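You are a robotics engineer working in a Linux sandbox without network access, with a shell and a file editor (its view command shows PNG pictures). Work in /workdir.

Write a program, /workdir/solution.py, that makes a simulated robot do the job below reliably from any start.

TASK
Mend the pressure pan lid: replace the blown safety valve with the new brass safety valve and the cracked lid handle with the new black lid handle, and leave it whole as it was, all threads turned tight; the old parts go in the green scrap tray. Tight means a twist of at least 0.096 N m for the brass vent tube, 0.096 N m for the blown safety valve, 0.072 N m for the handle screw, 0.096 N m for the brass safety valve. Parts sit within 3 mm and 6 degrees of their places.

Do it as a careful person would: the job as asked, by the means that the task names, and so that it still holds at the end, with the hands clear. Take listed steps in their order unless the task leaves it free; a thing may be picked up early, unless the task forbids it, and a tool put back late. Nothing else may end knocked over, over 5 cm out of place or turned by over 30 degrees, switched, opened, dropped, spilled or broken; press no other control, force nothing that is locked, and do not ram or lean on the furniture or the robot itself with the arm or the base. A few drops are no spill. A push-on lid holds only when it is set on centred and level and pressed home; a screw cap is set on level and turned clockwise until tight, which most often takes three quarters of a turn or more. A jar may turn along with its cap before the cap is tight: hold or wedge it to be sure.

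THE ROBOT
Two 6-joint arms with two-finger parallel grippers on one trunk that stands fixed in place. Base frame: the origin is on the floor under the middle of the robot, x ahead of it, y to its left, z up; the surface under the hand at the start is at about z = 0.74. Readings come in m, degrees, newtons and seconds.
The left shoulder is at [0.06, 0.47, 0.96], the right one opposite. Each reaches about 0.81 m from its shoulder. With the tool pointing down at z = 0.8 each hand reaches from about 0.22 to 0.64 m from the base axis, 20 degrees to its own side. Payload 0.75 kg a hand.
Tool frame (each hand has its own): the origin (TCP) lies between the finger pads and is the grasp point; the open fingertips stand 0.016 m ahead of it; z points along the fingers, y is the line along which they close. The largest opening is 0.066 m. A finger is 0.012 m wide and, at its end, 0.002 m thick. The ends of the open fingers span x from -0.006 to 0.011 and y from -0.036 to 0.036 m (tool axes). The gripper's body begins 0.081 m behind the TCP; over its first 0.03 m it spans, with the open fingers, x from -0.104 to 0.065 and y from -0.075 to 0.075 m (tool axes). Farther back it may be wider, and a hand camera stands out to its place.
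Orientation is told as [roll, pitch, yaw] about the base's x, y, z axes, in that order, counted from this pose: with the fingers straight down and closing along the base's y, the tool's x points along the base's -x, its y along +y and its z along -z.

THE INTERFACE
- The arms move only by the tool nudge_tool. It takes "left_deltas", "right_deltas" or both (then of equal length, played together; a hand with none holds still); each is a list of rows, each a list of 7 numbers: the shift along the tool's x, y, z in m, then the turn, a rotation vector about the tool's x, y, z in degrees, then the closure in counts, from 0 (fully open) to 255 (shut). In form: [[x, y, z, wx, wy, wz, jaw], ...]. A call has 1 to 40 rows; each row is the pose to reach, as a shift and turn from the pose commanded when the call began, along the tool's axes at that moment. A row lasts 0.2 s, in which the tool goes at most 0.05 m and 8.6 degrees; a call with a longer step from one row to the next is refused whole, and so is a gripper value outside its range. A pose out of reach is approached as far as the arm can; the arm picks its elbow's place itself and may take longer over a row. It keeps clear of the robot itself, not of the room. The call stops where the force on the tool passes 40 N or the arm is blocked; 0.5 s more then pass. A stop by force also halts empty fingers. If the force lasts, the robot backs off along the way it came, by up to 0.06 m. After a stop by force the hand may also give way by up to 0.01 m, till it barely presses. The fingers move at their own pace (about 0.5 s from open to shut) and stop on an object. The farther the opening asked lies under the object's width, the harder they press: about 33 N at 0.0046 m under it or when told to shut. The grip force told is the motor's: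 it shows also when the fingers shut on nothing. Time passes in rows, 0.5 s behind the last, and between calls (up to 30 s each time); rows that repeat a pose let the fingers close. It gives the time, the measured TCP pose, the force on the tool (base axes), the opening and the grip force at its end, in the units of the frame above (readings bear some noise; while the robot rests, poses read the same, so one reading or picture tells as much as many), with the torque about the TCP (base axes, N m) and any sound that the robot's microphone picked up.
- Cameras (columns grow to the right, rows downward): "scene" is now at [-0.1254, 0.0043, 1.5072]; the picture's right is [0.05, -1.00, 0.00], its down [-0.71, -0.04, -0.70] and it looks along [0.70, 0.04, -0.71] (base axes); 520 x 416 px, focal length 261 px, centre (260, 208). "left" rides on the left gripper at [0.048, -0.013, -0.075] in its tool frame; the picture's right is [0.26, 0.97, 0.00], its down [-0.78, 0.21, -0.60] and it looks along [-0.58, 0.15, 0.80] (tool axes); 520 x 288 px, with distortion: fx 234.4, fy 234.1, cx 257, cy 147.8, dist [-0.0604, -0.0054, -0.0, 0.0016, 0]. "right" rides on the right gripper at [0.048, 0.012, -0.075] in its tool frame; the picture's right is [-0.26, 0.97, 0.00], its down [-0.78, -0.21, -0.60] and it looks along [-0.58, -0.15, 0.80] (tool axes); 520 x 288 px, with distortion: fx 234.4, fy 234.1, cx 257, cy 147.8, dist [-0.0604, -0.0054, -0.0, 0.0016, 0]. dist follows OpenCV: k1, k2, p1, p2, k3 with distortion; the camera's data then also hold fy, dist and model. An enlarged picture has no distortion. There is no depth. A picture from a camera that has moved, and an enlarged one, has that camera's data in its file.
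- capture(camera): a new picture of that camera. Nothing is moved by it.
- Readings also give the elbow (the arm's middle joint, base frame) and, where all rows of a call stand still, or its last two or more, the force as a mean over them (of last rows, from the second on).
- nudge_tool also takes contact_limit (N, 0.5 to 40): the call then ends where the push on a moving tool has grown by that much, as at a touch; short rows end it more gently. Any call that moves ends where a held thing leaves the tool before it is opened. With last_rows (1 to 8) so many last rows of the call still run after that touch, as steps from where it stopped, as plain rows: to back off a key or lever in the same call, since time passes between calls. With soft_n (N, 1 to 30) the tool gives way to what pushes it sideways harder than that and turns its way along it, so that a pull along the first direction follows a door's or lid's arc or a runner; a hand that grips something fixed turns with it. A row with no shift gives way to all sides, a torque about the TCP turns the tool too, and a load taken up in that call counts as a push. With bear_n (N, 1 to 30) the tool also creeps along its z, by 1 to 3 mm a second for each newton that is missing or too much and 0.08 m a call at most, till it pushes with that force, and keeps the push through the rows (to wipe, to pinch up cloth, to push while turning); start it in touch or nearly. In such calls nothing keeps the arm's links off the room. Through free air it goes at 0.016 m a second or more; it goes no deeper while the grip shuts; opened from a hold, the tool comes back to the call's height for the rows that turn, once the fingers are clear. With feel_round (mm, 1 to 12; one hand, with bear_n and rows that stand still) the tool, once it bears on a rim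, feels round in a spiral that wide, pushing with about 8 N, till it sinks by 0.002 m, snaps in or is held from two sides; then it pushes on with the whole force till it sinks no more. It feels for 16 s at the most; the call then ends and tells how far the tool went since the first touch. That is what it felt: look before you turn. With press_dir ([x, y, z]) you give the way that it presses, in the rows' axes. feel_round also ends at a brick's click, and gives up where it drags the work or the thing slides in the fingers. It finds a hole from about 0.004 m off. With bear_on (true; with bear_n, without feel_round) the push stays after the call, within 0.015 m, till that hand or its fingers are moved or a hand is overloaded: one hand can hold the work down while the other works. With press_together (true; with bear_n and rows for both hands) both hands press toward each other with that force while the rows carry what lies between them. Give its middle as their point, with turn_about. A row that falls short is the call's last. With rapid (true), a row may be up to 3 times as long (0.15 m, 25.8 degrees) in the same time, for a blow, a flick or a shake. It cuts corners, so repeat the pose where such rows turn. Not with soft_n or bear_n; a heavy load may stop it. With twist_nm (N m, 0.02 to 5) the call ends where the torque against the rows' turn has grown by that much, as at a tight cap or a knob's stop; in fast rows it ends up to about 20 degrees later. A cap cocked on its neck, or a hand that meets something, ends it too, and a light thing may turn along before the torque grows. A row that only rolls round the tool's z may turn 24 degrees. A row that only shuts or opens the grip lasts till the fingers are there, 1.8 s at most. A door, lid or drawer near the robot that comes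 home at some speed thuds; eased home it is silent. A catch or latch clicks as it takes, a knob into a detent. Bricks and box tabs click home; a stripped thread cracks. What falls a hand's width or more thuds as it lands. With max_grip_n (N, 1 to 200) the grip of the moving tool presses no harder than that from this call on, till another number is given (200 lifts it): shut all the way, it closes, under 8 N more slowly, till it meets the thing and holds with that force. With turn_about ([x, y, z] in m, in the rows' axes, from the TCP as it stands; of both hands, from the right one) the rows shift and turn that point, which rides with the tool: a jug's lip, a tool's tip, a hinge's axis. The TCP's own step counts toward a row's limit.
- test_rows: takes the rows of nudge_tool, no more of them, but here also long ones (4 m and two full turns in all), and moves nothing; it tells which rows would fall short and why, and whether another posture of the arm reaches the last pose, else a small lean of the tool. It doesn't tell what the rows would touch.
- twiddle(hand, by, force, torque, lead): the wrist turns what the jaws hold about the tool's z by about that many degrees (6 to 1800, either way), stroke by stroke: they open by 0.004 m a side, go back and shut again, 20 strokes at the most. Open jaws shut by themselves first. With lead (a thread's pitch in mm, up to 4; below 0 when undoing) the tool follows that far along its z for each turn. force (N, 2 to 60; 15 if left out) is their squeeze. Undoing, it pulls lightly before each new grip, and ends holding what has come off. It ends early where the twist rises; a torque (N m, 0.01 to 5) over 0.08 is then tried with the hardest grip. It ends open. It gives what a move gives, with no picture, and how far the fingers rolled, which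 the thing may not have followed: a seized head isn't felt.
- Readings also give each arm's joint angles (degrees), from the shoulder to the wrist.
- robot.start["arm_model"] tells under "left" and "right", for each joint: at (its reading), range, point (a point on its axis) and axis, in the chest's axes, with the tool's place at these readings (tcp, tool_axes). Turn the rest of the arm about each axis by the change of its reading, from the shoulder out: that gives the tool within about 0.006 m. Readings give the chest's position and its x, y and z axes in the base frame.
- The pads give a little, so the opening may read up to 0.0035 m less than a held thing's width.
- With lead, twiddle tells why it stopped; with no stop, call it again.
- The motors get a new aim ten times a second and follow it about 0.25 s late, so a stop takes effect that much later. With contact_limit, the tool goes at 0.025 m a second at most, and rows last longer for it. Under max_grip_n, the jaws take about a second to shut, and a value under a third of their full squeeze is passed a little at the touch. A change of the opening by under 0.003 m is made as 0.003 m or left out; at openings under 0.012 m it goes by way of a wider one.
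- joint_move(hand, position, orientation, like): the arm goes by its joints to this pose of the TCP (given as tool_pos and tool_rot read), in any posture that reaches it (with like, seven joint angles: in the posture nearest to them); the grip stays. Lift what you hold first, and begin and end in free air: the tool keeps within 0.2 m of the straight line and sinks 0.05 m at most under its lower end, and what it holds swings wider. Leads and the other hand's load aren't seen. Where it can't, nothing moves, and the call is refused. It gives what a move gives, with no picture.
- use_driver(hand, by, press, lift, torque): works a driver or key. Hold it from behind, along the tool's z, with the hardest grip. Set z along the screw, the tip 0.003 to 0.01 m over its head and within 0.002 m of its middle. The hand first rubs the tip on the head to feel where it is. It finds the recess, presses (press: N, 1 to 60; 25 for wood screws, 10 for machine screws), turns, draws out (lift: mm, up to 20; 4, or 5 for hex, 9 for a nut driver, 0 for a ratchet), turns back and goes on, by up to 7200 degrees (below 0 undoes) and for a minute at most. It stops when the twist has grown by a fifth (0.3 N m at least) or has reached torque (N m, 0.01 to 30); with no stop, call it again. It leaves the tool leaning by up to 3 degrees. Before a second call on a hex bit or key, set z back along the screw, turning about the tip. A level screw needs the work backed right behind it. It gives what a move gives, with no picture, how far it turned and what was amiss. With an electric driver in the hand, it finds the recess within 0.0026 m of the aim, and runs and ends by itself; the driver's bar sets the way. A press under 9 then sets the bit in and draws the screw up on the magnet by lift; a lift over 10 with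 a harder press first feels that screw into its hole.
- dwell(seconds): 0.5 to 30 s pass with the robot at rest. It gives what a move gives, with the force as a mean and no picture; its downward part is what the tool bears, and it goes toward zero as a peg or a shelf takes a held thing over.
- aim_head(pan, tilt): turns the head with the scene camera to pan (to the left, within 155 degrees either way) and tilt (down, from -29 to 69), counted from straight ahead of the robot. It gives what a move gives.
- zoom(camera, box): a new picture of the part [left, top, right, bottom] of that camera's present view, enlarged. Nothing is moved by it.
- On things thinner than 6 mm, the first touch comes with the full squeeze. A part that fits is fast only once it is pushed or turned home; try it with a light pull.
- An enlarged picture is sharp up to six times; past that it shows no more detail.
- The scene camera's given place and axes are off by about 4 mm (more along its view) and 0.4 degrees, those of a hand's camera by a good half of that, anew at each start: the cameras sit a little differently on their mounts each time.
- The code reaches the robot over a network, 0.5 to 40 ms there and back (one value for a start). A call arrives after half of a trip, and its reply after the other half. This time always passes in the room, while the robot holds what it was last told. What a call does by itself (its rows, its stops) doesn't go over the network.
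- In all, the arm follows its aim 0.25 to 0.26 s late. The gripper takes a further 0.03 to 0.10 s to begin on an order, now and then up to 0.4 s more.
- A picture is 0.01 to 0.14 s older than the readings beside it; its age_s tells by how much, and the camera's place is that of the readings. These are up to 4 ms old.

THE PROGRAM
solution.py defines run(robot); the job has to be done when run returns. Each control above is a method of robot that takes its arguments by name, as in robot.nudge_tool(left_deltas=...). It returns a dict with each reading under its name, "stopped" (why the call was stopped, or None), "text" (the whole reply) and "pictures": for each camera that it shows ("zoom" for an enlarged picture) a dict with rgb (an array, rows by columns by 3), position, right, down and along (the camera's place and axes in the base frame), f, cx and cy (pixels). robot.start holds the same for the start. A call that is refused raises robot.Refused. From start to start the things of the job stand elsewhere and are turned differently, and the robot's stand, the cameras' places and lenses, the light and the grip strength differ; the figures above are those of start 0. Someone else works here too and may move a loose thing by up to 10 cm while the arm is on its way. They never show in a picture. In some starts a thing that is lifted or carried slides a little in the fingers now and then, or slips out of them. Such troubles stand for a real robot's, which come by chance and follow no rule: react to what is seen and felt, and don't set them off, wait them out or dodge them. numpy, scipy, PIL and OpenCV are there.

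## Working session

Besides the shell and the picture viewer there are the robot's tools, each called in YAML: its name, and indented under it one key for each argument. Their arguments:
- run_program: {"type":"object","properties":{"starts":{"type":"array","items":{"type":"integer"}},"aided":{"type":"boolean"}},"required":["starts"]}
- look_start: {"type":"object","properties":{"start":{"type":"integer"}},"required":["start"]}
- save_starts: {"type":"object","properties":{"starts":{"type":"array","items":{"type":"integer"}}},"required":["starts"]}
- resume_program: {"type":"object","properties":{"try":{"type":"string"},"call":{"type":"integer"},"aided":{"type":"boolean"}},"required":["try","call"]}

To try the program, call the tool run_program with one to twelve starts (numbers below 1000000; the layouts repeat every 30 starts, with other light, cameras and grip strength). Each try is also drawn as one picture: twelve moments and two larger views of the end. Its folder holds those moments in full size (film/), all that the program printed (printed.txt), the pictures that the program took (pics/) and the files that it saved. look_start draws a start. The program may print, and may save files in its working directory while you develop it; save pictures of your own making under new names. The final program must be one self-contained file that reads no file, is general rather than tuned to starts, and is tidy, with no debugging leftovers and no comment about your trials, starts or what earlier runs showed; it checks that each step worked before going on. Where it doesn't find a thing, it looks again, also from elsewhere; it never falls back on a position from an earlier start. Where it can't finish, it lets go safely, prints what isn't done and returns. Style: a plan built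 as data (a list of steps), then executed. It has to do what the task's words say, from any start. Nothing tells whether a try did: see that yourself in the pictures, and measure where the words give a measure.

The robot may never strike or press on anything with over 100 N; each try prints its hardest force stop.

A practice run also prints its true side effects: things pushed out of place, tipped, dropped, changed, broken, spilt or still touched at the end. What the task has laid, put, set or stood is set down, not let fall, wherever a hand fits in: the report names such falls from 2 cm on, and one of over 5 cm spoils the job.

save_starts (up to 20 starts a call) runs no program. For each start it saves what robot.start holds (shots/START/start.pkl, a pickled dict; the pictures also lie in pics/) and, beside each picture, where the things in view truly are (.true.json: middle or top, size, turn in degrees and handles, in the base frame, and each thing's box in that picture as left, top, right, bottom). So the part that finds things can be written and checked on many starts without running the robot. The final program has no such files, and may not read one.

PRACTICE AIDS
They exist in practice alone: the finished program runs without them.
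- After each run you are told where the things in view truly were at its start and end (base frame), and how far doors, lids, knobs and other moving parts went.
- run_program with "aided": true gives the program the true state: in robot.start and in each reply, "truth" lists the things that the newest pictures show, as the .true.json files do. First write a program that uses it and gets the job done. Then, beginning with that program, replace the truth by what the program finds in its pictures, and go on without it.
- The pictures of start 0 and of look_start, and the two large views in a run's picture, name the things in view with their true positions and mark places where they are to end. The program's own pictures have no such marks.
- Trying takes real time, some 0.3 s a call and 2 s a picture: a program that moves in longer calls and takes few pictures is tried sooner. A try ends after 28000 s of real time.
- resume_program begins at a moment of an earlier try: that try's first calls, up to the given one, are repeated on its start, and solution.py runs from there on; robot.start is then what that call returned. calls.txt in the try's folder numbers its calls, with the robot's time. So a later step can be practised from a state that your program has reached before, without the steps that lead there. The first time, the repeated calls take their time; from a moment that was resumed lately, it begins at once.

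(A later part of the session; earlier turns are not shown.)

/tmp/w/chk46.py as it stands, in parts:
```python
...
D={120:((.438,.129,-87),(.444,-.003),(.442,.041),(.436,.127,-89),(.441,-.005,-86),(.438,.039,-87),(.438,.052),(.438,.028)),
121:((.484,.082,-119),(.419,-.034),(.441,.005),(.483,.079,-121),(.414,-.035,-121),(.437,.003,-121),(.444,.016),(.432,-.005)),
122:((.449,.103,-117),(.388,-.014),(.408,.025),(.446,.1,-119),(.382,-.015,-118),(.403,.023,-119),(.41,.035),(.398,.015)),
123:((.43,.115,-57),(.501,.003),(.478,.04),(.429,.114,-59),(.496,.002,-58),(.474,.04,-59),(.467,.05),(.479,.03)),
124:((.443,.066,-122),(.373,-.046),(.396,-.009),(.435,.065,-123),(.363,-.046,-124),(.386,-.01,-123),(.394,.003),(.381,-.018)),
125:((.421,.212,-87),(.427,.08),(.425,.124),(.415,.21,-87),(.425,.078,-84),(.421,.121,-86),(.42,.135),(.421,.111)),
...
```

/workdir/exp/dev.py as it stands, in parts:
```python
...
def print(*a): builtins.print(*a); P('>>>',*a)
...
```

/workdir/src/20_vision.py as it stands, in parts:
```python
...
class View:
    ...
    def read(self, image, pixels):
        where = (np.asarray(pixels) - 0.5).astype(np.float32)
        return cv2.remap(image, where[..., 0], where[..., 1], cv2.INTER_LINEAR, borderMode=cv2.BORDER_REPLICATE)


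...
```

View /workdir/runs/046_start131/film.png

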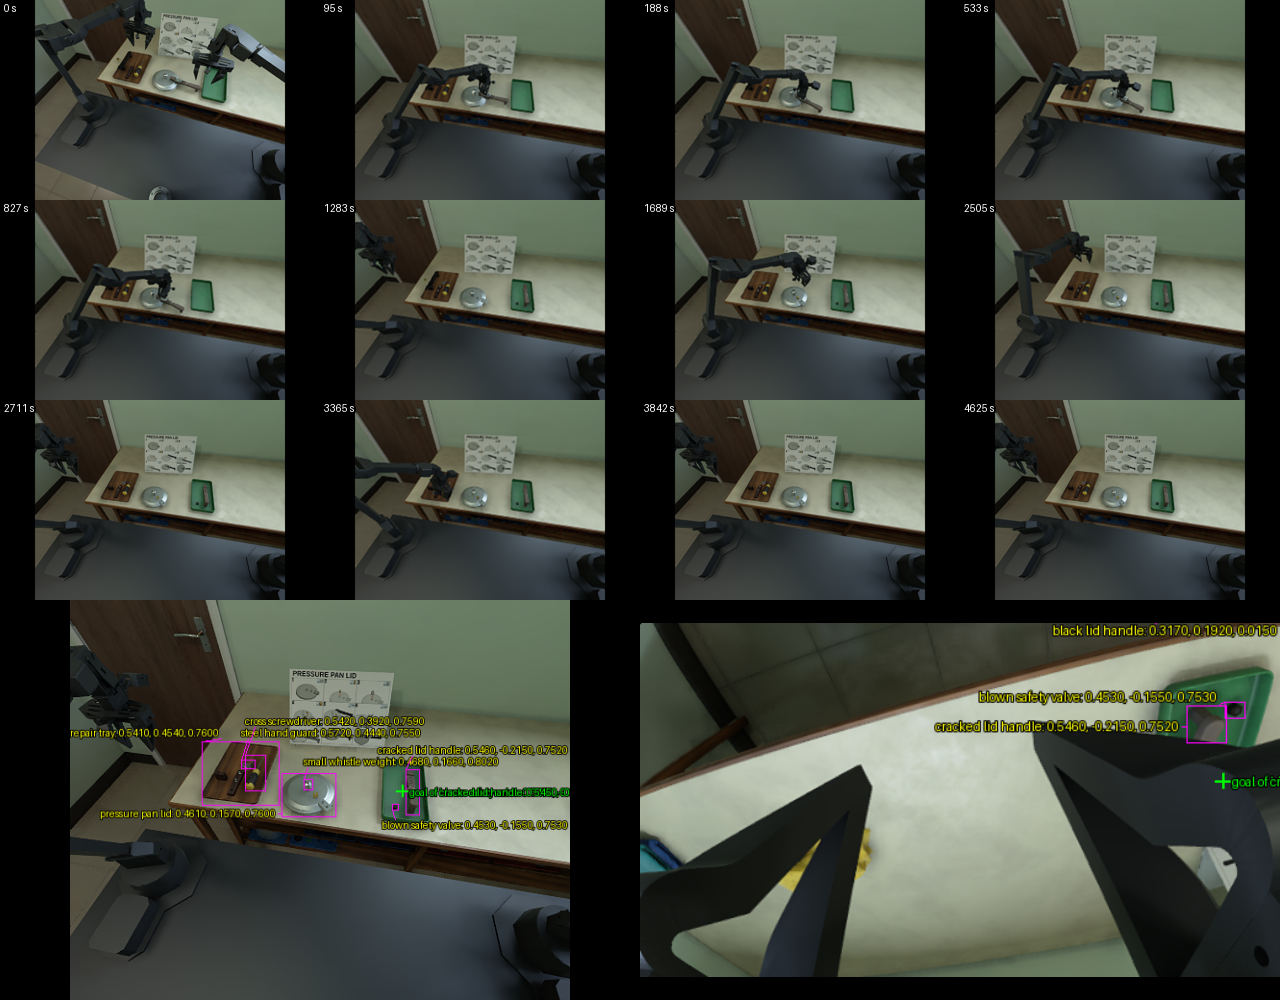

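View /workdir/runs/046_start125/film.png

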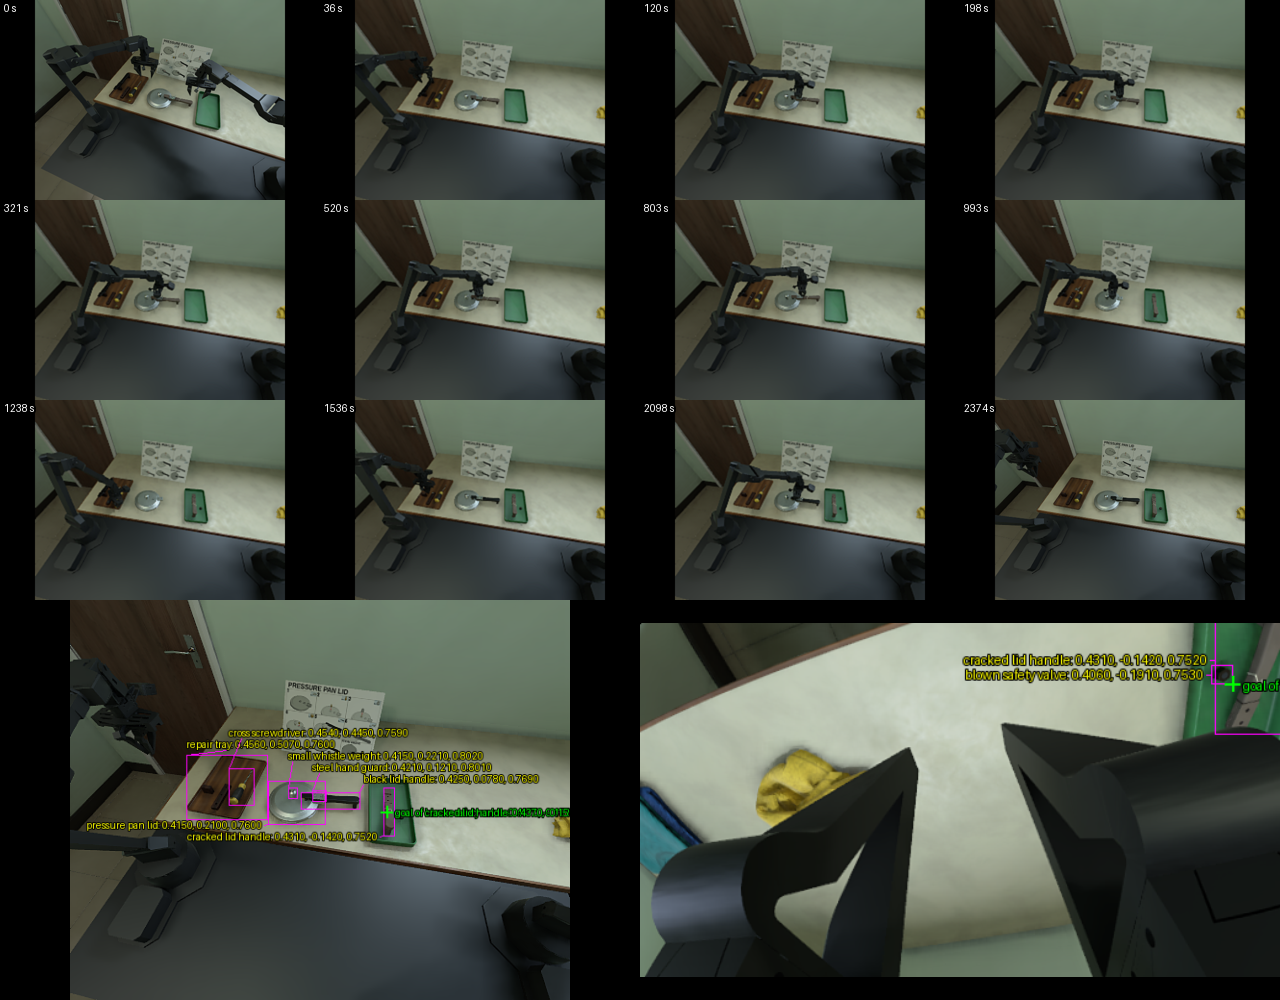

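```bash
cd /workdir; cat > /tmp/w/bound46.py <<'EOF'
exec(open('/tmp/w/chk46.py').read().split('def loc')[0])
W={120:(.436,.138),121:(.489,.089),122:(.452,.11),123:(.423,.124),124:(.441,.075),125:(.415,.221),126:(.466,.091),127:(.417,.06),128:(.399,.222),129:(.466,.192),130:(.496,.139)}
rng=np.random.default_rng(0); N=2000000
for k,v in D.items():
    l=np.array(v[3][:2])*1e3+rng.uniform(-.5,.5,(N,2)); a=np.radians(v[3][2]+rng.uniform(-.5,.5,N)); u=np.c_[np.cos(a),np.sin(a)]; n=np.c_[-u[:,1],u[:,0]]
    ok=np.ones(N,bool)
    for p,r in ((v[6],74.5),(v[7],98.5),(W[k],-11.5)): ok&=(np.abs(l+r*u-np.array(p)*1e3)<0.62).all(1)
    l,u,n=l[ok],u[ok],n[ok]; out=[]
    for p,r in ((v[4],132.4),(v[5],88.4)):
        d=np.linalg.norm(np.array(p[:2])*1e3+rng.uniform(-.5,.5,(len(l),2))-l-r*u,axis=1)
        out.append('%.1f (%.1f..%.1f) P>3 %.2f'%(d.mean(),*np.quantile(d,[.025,.975]),(d>3).mean()) if len(d) else None)
    print(k,ok.sum(),out)
EOF
python3 /tmp/w/bound46.py; cat runs/046_start131/printed.txt; head -3 runs/046_start131/calls.txt | cut -c1-200; awk '{print}' runs/046_start131/calls.txt | cut -c1-110 | awk -F'[ \t]+' 'NR>1040 && NR<1150' | head -120; grep -n -i "stop" runs/046_start125/calls.txt | cut -c1-200 | head
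```

```text
120 428495 ['2.2 (1.4..3.1) P>3 0.04', '0.7 (0.1..1.3) P>3 0.00']
121 334282 ['1.2 (0.6..1.8) P>3 0.00', '0.8 (0.2..1.4) P>3 0.00']
122 106226 ['0.8 (0.2..1.4) P>3 0.00', '0.5 (0.1..1.0) P>3 0.00']
123 391746 ['1.7 (1.1..2.3) P>3 0.00', '1.7 (1.1..2.3) P>3 0.00']
124 321528 ['0.6 (0.1..1.3) P>3 0.00', '1.2 (0.6..1.8) P>3 0.00']
125 137967 ['2.1 (1.4..2.8) P>3 0.00', '0.8 (0.2..1.4) P>3 0.00']
126 772543 ['2.3 (1.4..3.1) P>3 0.05', '0.7 (0.1..1.3) P>3 0.00']
127 178567 ['1.1 (0.3..2.0) P>3 0.00', '1.1 (0.3..1.8) P>3 0.00']
128 550262 ['1.8 (0.9..2.6) P>3 0.00', '0.6 (0.1..1.2) P>3 0.00']
129 207171 ['1.0 (0.3..1.6) P>3 0.00', '0.9 (0.4..1.5) P>3 0.00']
130 254681 ['1.7 (1.0..2.4) P>3 0.00', '0.4 (0.1..0.8) P>3 0.00']
Setback in 'put the new handle on': the new handle is not where it was
Setback in 'put the new handle on': the new handle is nowhere to be seen
Setback in 'put the new handle on': the new handle is nowhere to be seen
Setback in 'put the new handle on': the new handle is nowhere to be seen
Not done: put the new handle on; put the guard on; stand the inner screw in its hole; stand the outer screw in its hole; start the outer screw on its thread; screw the inner screw in; tighten the inner screw; screw the outer screw in; tighten the outer screw; slide the lid back
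1 1.6 s nudge_tool
2 1.6 s zoom
3 2.7 s nudge_tool
1041 1904.4 s zoom
1042 1905.1 s capture
1043 1917.7 s nudge_tool
1044 1917.7 s capture
1045 1931.0 s nudge_tool
1046 1931.0 s zoom
1047 1931.4 s capture
1048 1941.3 s nudge_tool
1049 1941.3 s zoom
1050 1941.5 s capture
1051 1955.2 s nudge_tool
1052 1955.2 s capture
1053 1966.7 s nudge_tool
1054 1966.7 s capture
1055 1984.4 s nudge_tool
1056 1984.4 s capture
1057 1997.2 s nudge_tool
1058 1997.3 s capture
1059 2013.7 s nudge_tool
1060 2016.9 s nudge_tool
1061 2019.8 s nudge_tool
1062 2019.8 s capture
1063 2036.2 s nudge_tool
1064 2036.2 s capture
1065 2041.8 s nudge_tool
1066 2045.8 s nudge_tool
1067 2049.7 s nudge_tool
1068 2049.7 s capture
1069 2062.2 s nudge_tool
1070 2062.2 s capture
1071 2077.6 s nudge_tool
1072 2077.6 s capture
1073 2084.3 s nudge_tool
1074 2088.4 s nudge_tool
1075 2088.4 s capture
1076 2100.5 s nudge_tool
1077 2100.5 s capture
1078 2118.0 s nudge_tool
1079 2121.3 s nudge_tool
1080 2126.5 s nudge_tool
1081 2126.5 s capture
1082 2144.4 s nudge_tool
1083 2148.0 s nudge_tool
1084 2148.0 s capture
1085 2164.4 s nudge_tool
1086 2164.4 s zoom
1087 2165.3 s capture
1088 2178.9 s nudge_tool
1089 2178.9 s zoom
1090 2179.7 s capture
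1091 2198.2 s nudge_tool
1092 2200.4 s nudge_tool
1093 2200.4 s capture
1094 2214.9 s nudge_tool
1095 2214.9 s capture
1096 2229.3 s nudge_tool
1097 2229.4 s capture
1098 2246.2 s nudge_tool
1099 2249.2 s nudge_tool
1100 2252.3 s nudge_tool
1101 2255.2 s nudge_tool
1102 2255.2 s zoom
1103 2255.8 s capture
1104 2268.8 s nudge_tool
1105 2271.7 s nudge_tool
1106 2274.3 s nudge_tool
1107 2274.3 s capture
1108 2278.8 s nudge_tool
1109 2278.8 s capture
1110 2292.1 s nudge_tool
1111 2292.2 s zoom
1112 2293.1 s capture
1113 2309.4 s nudge_tool
1114 2312.6 s nudge_tool
1115 2315.5 s nudge_tool
1116 2315.5 s zoom
1117 2316.3 s capture
1118 2330.1 s nudge_tool
1119 2333.1 s nudge_tool
1120 2337.6 s nudge_tool
1121 2337.7 s capture
1122 2353.8 s nudge_tool
1123 2353.8 s capture
1124 2365.1 s nudge_tool
1125 2365.1 s capture
1126 2381.2 s nudge_tool
1127 2381.2 s capture
1128 2398.7 s nudge_tool
1129 2401.9 s nudge_tool
1130 2405.0 s nudge_tool
1131 2405.0 s zoom
1132 2405.5 s capture
1133 2416.3 s nudge_tool
1134 2416.3 s zoom
1135 2416.8 s capture
1136 2430.0 s nudge_tool
1137 2433.1 s nudge_tool
1138 2438.1 s nudge_tool
1139 2438.2 s capture
1140 2456.0 s nudge_tool
1141 2461.0 s nudge_tool
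1142 2461.0 s capture
1143 2468.2 s nudge_tool
1144 2472.7 s nudge_tool
1145 2476.8 s nudge_tool
1146 2476.8 s capture
1147 2488.2 s nudge_tool
1148 2488.2 s capture
1149 2505.3 s nudge_tool
```

```bash
cd /workdir; awk '$2>1640 && $2<1830' runs/046_start131/calls.txt | tr '\n' ';' | cut -c1-3500; echo; ls runs/046_start131/pics | sed -n '1,6p'; cat /tmp/w/sheet.py
```

```text
992 1650.3 s nudge_tool;993 1650.3 s capture;994 1662.2 s nudge_tool;995 1662.2 s zoom;996 1663.3 s capture;997 1677.0 s nudge_tool;998 1677.0 s zoom;999 1677.6 s capture;1000 1688.8 s nudge_tool;1001 1688.8 s zoom;1002 1689.6 s capture;1003 1702.1 s nudge_tool;1004 1702.1 s zoom;1005 1702.5 s capture;1006 1715.0 s nudge_tool;1007 1715.0 s capture;1008 1725.0 s nudge_tool;1009 1725.0 s capture;1010 1737.7 s nudge_tool;1011 1737.7 s capture;1012 1741.3 s nudge_tool;1013 1741.3 s capture;1014 1751.6 s nudge_tool;1015 1751.6 s capture;1016 1766.8 s nudge_tool;1017 1766.8 s zoom;1018 1767.5 s capture;1019 1781.3 s nudge_tool;1020 1781.3 s capture;1021 1790.0 s nudge_tool;1022 1790.0 s capture;1023 1803.8 s nudge_tool;1024 1803.8 s capture;1025 1814.3 s nudge_tool;1026 1814.3 s capture;1027 1829.4 s nudge_tool;1028 1829.4 s capture;

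000_left.json
000_left.png
000_right.json
000_right.png
000_scene.json
000_scene.png
import sys,glob,os,re,cv2,numpy as np
run,a,b=sys.argv[1],int(sys.argv[2]),int(sys.argv[3])
cols=int(sys.argv[4]) if len(sys.argv)>4 else 5
pat=sys.argv[5] if len(sys.argv)>5 else ''
W=1500//cols; H=int(W*0.66)
T={int(l.split()[0]):l.split()[1] for l in open(f'runs/{run}/calls.txt') if l[0].isdigit()}
fs=sorted([f for f in glob.glob(f'runs/{run}/pics/*.png') if a<=int(os.path.basename(f).split('_')[0])<=b and re.search(pat,os.path.basename(f))],key=lambda f:int(os.path.basename(f).split('_')[0]))
ims=[]
for f in fs:
    im=cv2.imread(f); s=min(W/im.shape[1],H/im.shape[0]); im=cv2.resize(im,None,fx=s,fy=s,interpolation=cv2.INTER_AREA)
    im=(255*(im/255.)**0.7).astype(np.uint8)
    c=np.zeros((H,W,3),np.uint8); c[:im.shape[0],:im.shape[1]]=im[:H,:W]
    n=os.path.basename(f)[:-4]
    cv2.putText(c,n+' '+T.get(int(n.split('_')[0]),''),(3,14),0,0.45,(0,255,255),1)
    ims.append(c)
while len(ims)%cols: ims.append(np.zeros((H,W,3),np.uint8))
cv2.imwrite('view/pv.png',np.vstack([np.hstack(ims[i:i+cols]) for i in range(0,len(ims),cols)]))
print(len(fs))
```

```bash
cd /workdir; awk '$2>1380 && $2<1655' runs/046_start131/calls.txt | awk '{printf "%s %s %s;", $1,$2,substr($4,1,4)}' | cut -c1-4500; echo; python3 /tmp/w/sheet.py 046_start131 935 990 6
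```

```text
841 1380.3 nudg;842 1381.6 nudg;843 1382.7 nudg;844 1383.8 nudg;845 1383.9 zoom;846 1383.9 zoom;847 1396.2 nudg;848 1407.2 nudg;849 1408.4 nudg;850 1409.5 nudg;851 1409.5 zoom;852 1409.5 zoom;853 1413.7 nudg;854 1414.8 nudg;855 1414.9 zoom;856 1414.9 zoom;857 1419.0 nudg;858 1419.0 zoom;859 1419.0 zoom;860 1430.7 nudg;861 1441.2 nudg;862 1442.3 nudg;863 1443.5 nudg;864 1443.5 zoom;865 1443.5 zoom;866 1446.2 nudg;867 1447.3 nudg;868 1448.4 nudg;869 1449.5 nudg;870 1450.6 nudg;871 1450.7 zoom;872 1450.7 zoom;873 1457.3 nudg;874 1458.5 nudg;875 1459.6 nudg;876 1459.6 zoom;877 1459.6 zoom;878 1462.6 nudg;879 1463.7 nudg;880 1464.8 nudg;881 1469.0 nudg;882 1470.1 nudg;883 1471.2 nudg;884 1472.3 nudg;885 1472.3 zoom;886 1472.3 zoom;887 1475.9 nudg;888 1477.0 nudg;889 1478.1 nudg;890 1479.4 nudg;891 1480.5 nudg;892 1481.6 nudg;893 1482.7 nudg;894 1482.8 zoom;895 1482.8 zoom;896 1486.2 nudg;897 1487.4 nudg;898 1488.5 nudg;899 1489.5 nudg;900 1490.6 nudg;901 1491.7 nudg;902 1492.8 nudg;903 1492.8 zoom;904 1492.9 zoom;905 1495.8 nudg;906 1496.9 nudg;907 1498.0 nudg;908 1499.1 nudg;909 1499.1 zoom;910 1499.2 zoom;911 1502.7 nudg;912 1503.8 nudg;913 1504.9 nudg;914 1506.1 nudg;915 1507.2 nudg;916 1508.3 nudg;917 1509.4 nudg;918 1509.4 zoom;919 1509.5 zoom;920 1512.5 nudg;921 1514.9 nudg;922 1516.5 nudg;923 1521.1 nudg;924 1525.7 nudg;925 1525.7 capt;926 1525.7 zoom;927 1527.6 nudg;928 1527.6 capt;929 1527.6 zoom;930 1529.7 nudg;931 1530.8 nudg;932 1530.8 capt;933 1530.8 zoom;934 1533.9 nudg;935 1535.1 nudg;936 1536.2 nudg;937 1537.5 nudg;938 1538.6 nudg;939 1541.3 nudg;940 1541.4 zoom;941 1543.7 nudg;942 1549.1 nudg;943 1550.4 nudg;944 1550.4 capt;945 1550.4 zoom;946 1550.9 zoom;947 1552.6 nudg;948 1553.5 nudg;949 1554.7 nudg;950 1554.7 capt;951 1554.7 zoom;952 1556.5 nudg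;953 1557.7 nudg;954 1558.8 nudg;955 1559.9 nudg;956 1561.0 nudg;957 1562.2 nudg;958 1563.7 nudg;959 1564.8 nudg;960 1565.9 nudg;961 1567.0 nudg;962 1568.2 nudg;963 1569.3 nudg;964 1571.6 nudg;965 1571.6 capt;966 1571.6 zoom;967 1574.3 nudg;968 1575.2 nudg;969 1577.6 nudg;970 1578.4 nudg;971 1581.8 nudg;972 1581.8 capt;973 1581.8 zoom;974 1587.0 nudg;975 1590.4 nudg;976 1593.8 nudg;977 1594.8 aim_;978 1594.8 capt;979 1594.9 zoom;980 1594.9 zoom;981 1594.9 zoom;982 1594.9 zoom;983 1594.9 zoom;984 1595.0 zoom;985 1611.9 nudg;986 1615.3 nudg;987 1615.3 capt;988 1625.4 nudg;989 1625.4 capt;990 1639.1 nudg;991 1639.1 capt;992 1650.3 nudg;993 1650.3 capt;

15
```

View /workdir/view/pv.png

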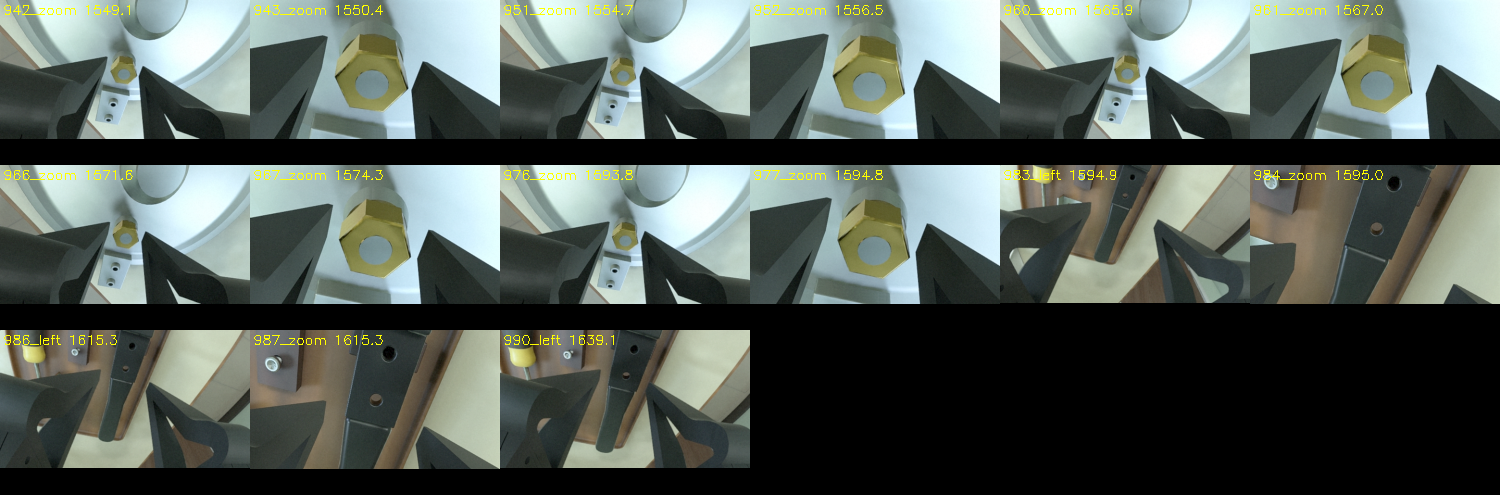

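```bash
cd /workdir; python3 /tmp/w/sheet.py 046_start131 991 1040 4
```

```text
15
```

View /workdir/view/pv.png

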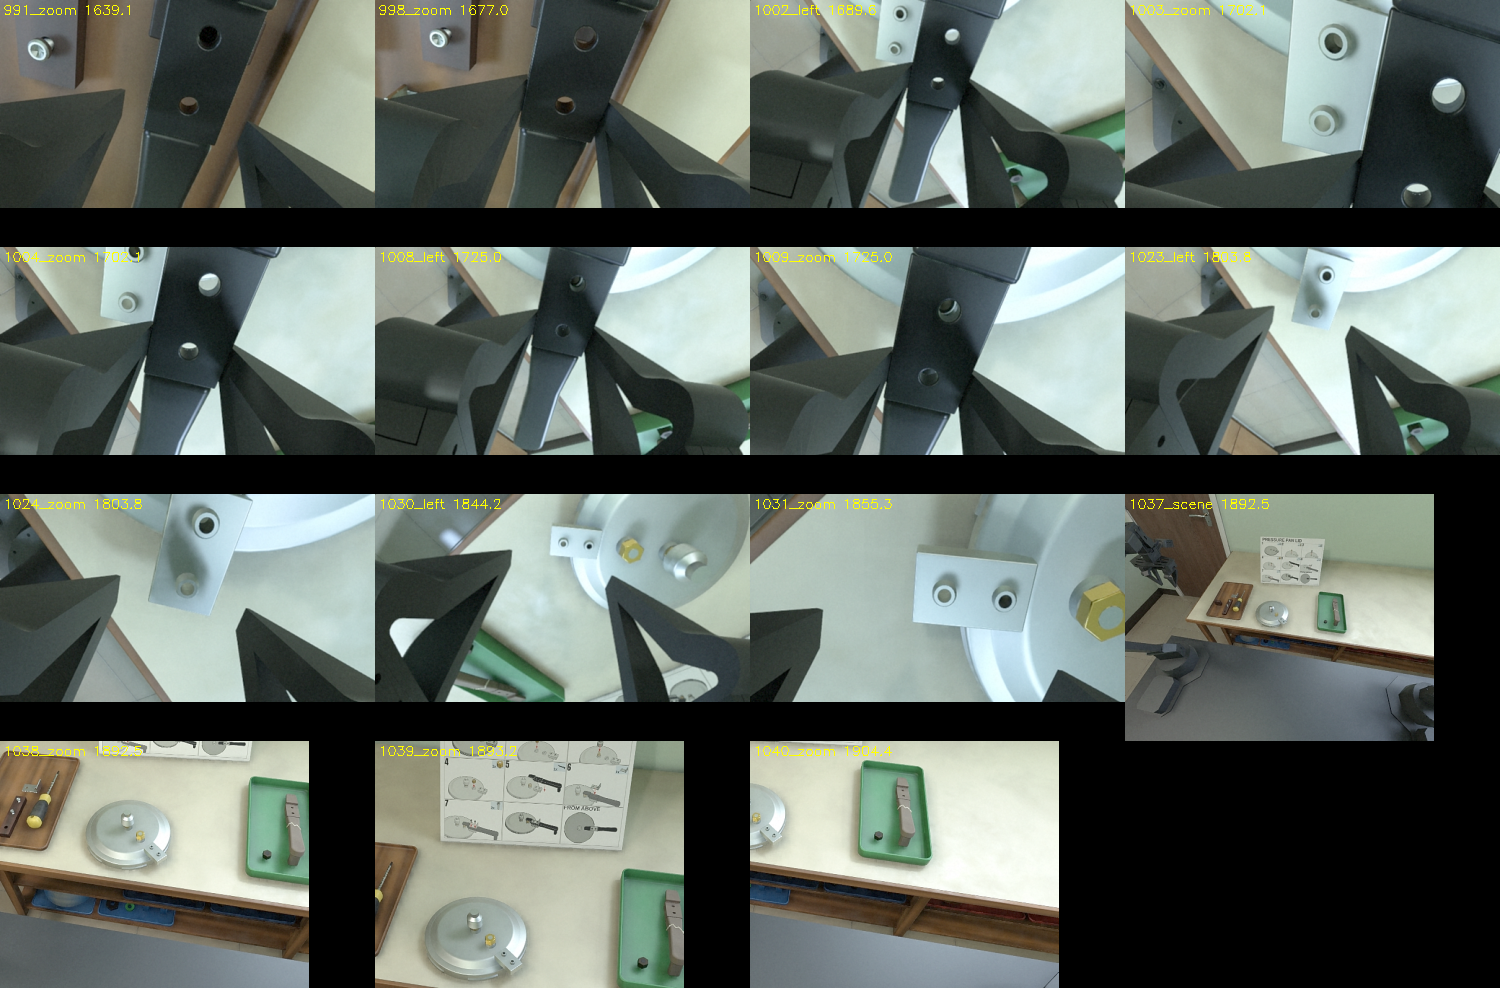

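```bash
cd /workdir; cat > /tmp/w/pick.py <<'EOF'
import sys,glob,os,cv2,numpy as np
def sheet(items,out,cols=6):
    W=1500//cols; H=int(W*0.6); ims=[]
    for f,label in items:
        im=cv2.imread(f); s=min(W/im.shape[1],H/im.shape[0]); im=cv2.resize(im,None,fx=s,fy=s,interpolation=cv2.INTER_AREA)
        im=(255*(im/255.)**0.7).astype(np.uint8); c=np.zeros((H,W,3),np.uint8); c[:im.shape[0],:im.shape[1]]=im[:H,:W]
        cv2.putText(c,label,(3,14),0,0.45,(0,0,255),1); ims.append(c)
    while len(ims)%cols: ims.append(np.zeros((H,W,3),np.uint8))
    cv2.imwrite(out,np.vstack([np.hstack(ims[i:i+cols]) for i in range(0,len(ims),cols)]))
def num(f): return int(os.path.basename(f).split('_')[0])
def pics(run): return sorted(glob.glob(f'runs/{run}/pics/*.png'),key=num)
EOF
python3 - <<'EOF'
exec(open('/tmp/w/pick.py').read())
fs=[f for f in pics('046_start131') if 560<=num(f)<=977]
fs=[f for i,f in enumerate(fs) if i+1<len(fs) and num(fs[i+1])==num(f)+1 and (i==0 or num(fs[i-1])!=num(f)-1)]
print(len(fs)); fs=fs[::max(1,len(fs)//48+1)] if len(fs)>54 else fs
sheet([(f,str(num(f))) for f in fs],'view/a131.png')
for s in (124,127,128):
    print(s,[(num(f)) for f in pics(f'046_start{s}') if 'scene' in f])
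EOF
cat runs/046_start125/calls.txt | awk 'NF>4' | head; cat runs/046_start125/printed.txt
```

```text
48
124 [0, 18, 21, 24, 27, 38, 771]
127 [0, 19, 22, 25, 28, 39, 761]
128 [0, 17, 20, 23, 26, 36, 890]
The lid is mended.
```

View /workdir/view/a131.png

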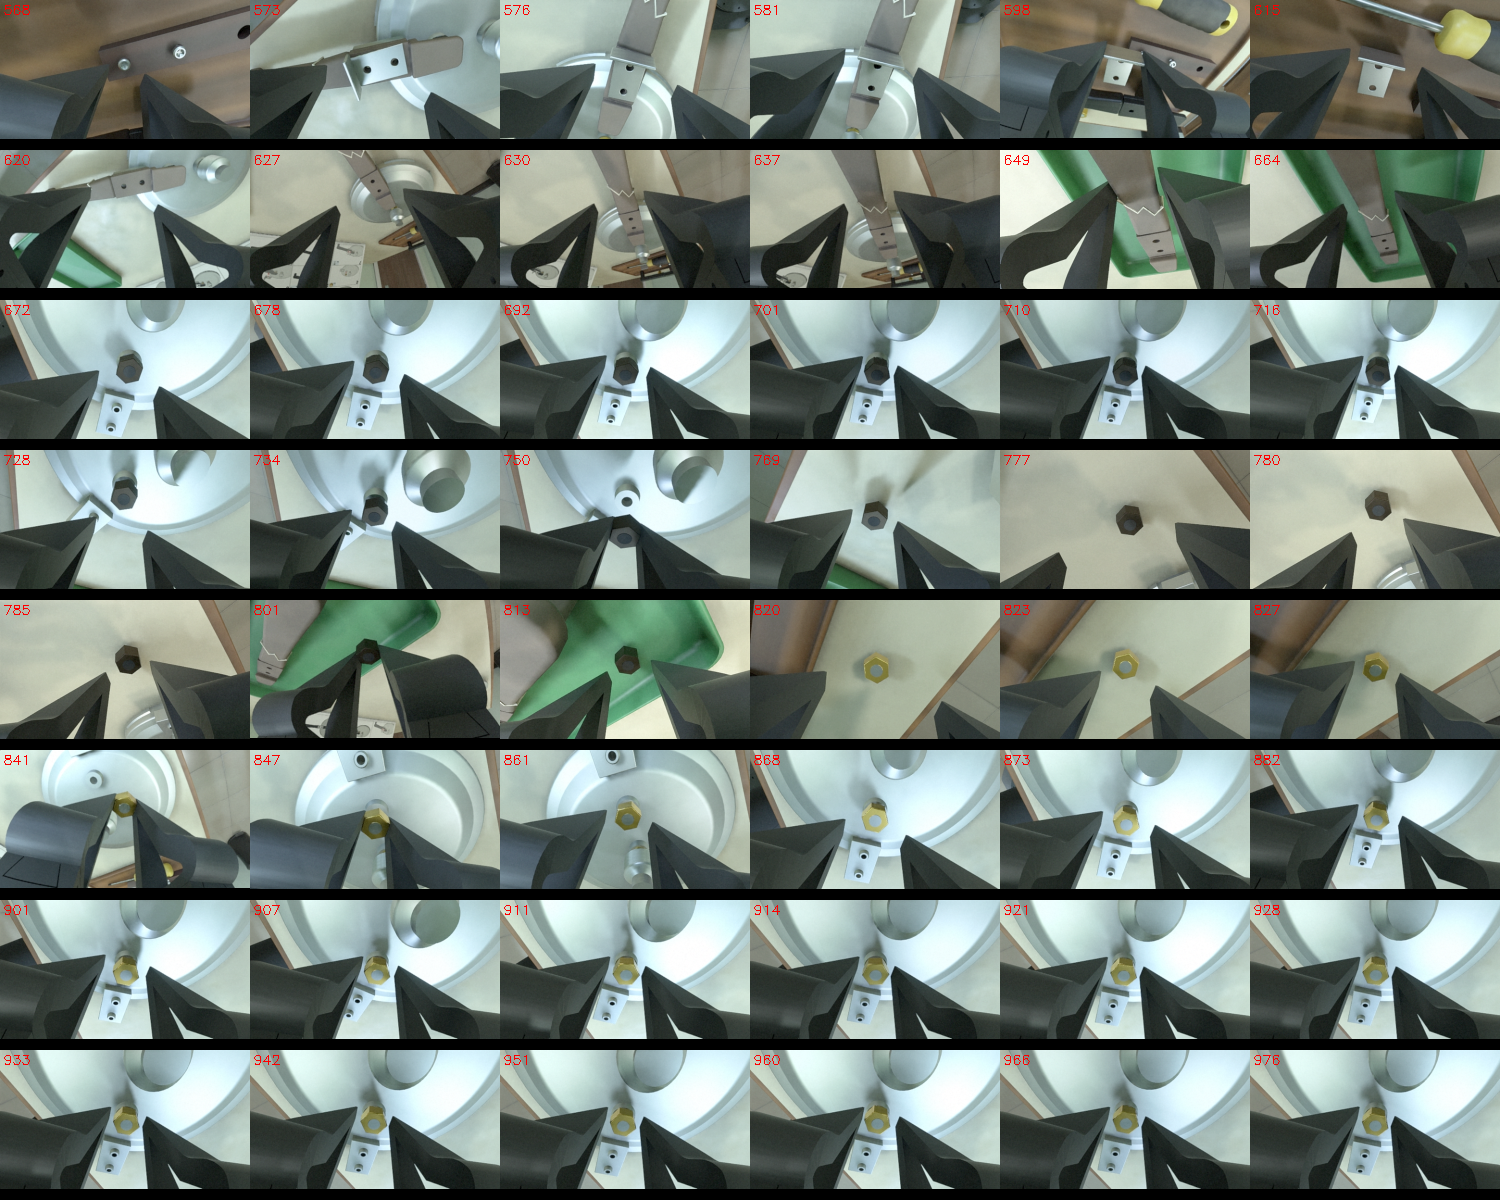

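```bash
cd /workdir; python3 - <<'EOF'
exec(open('/tmp/w/pick.py').read())
items=[]
for s,n in ((124,771),(127,761),(128,890)):
    fs=pics(f'046_start{s}'); before=[f for f in fs if num(f)<n][-14:]; after=[f for f in fs if num(f)>n and 'left' in f or num(f)>n+14][:4]
    items+=[(f,f'{s}:{num(f)}') for f in before+after]
sheet(items,'view/setb.png')
ims=[]
for s in range(120,131):
    im=cv2.imread(f'runs/046_start{s}/film.png'); f=sorted(glob.glob(f'runs/046_start{s}/film/*.png'))[-1]; im=cv2.imread(f)
    h,w=im.shape[:2]; c=cv2.resize(im[int(h*.3):int(h*.68),int(w*.15):int(w*.82)],(500,227),interpolation=cv2.INTER_CUBIC)
    cv2.putText(c,str(s),(3,16),0,0.6,(0,0,255),2); ims.append(c)
ims.append(np.zeros_like(c))
cv2.imwrite('view/ends.png',np.vstack([np.hstack(ims[i:i+3]) for i in range(0,12,3)]))
items=[]
for s in range(120,131):
    items+=[(f,f'{s}:{num(f)}') for f in pics(f'046_start{s}')[-2:]]
sheet(items,'view/last.png',cols=4)
EOF
```

```text
(no output)
```

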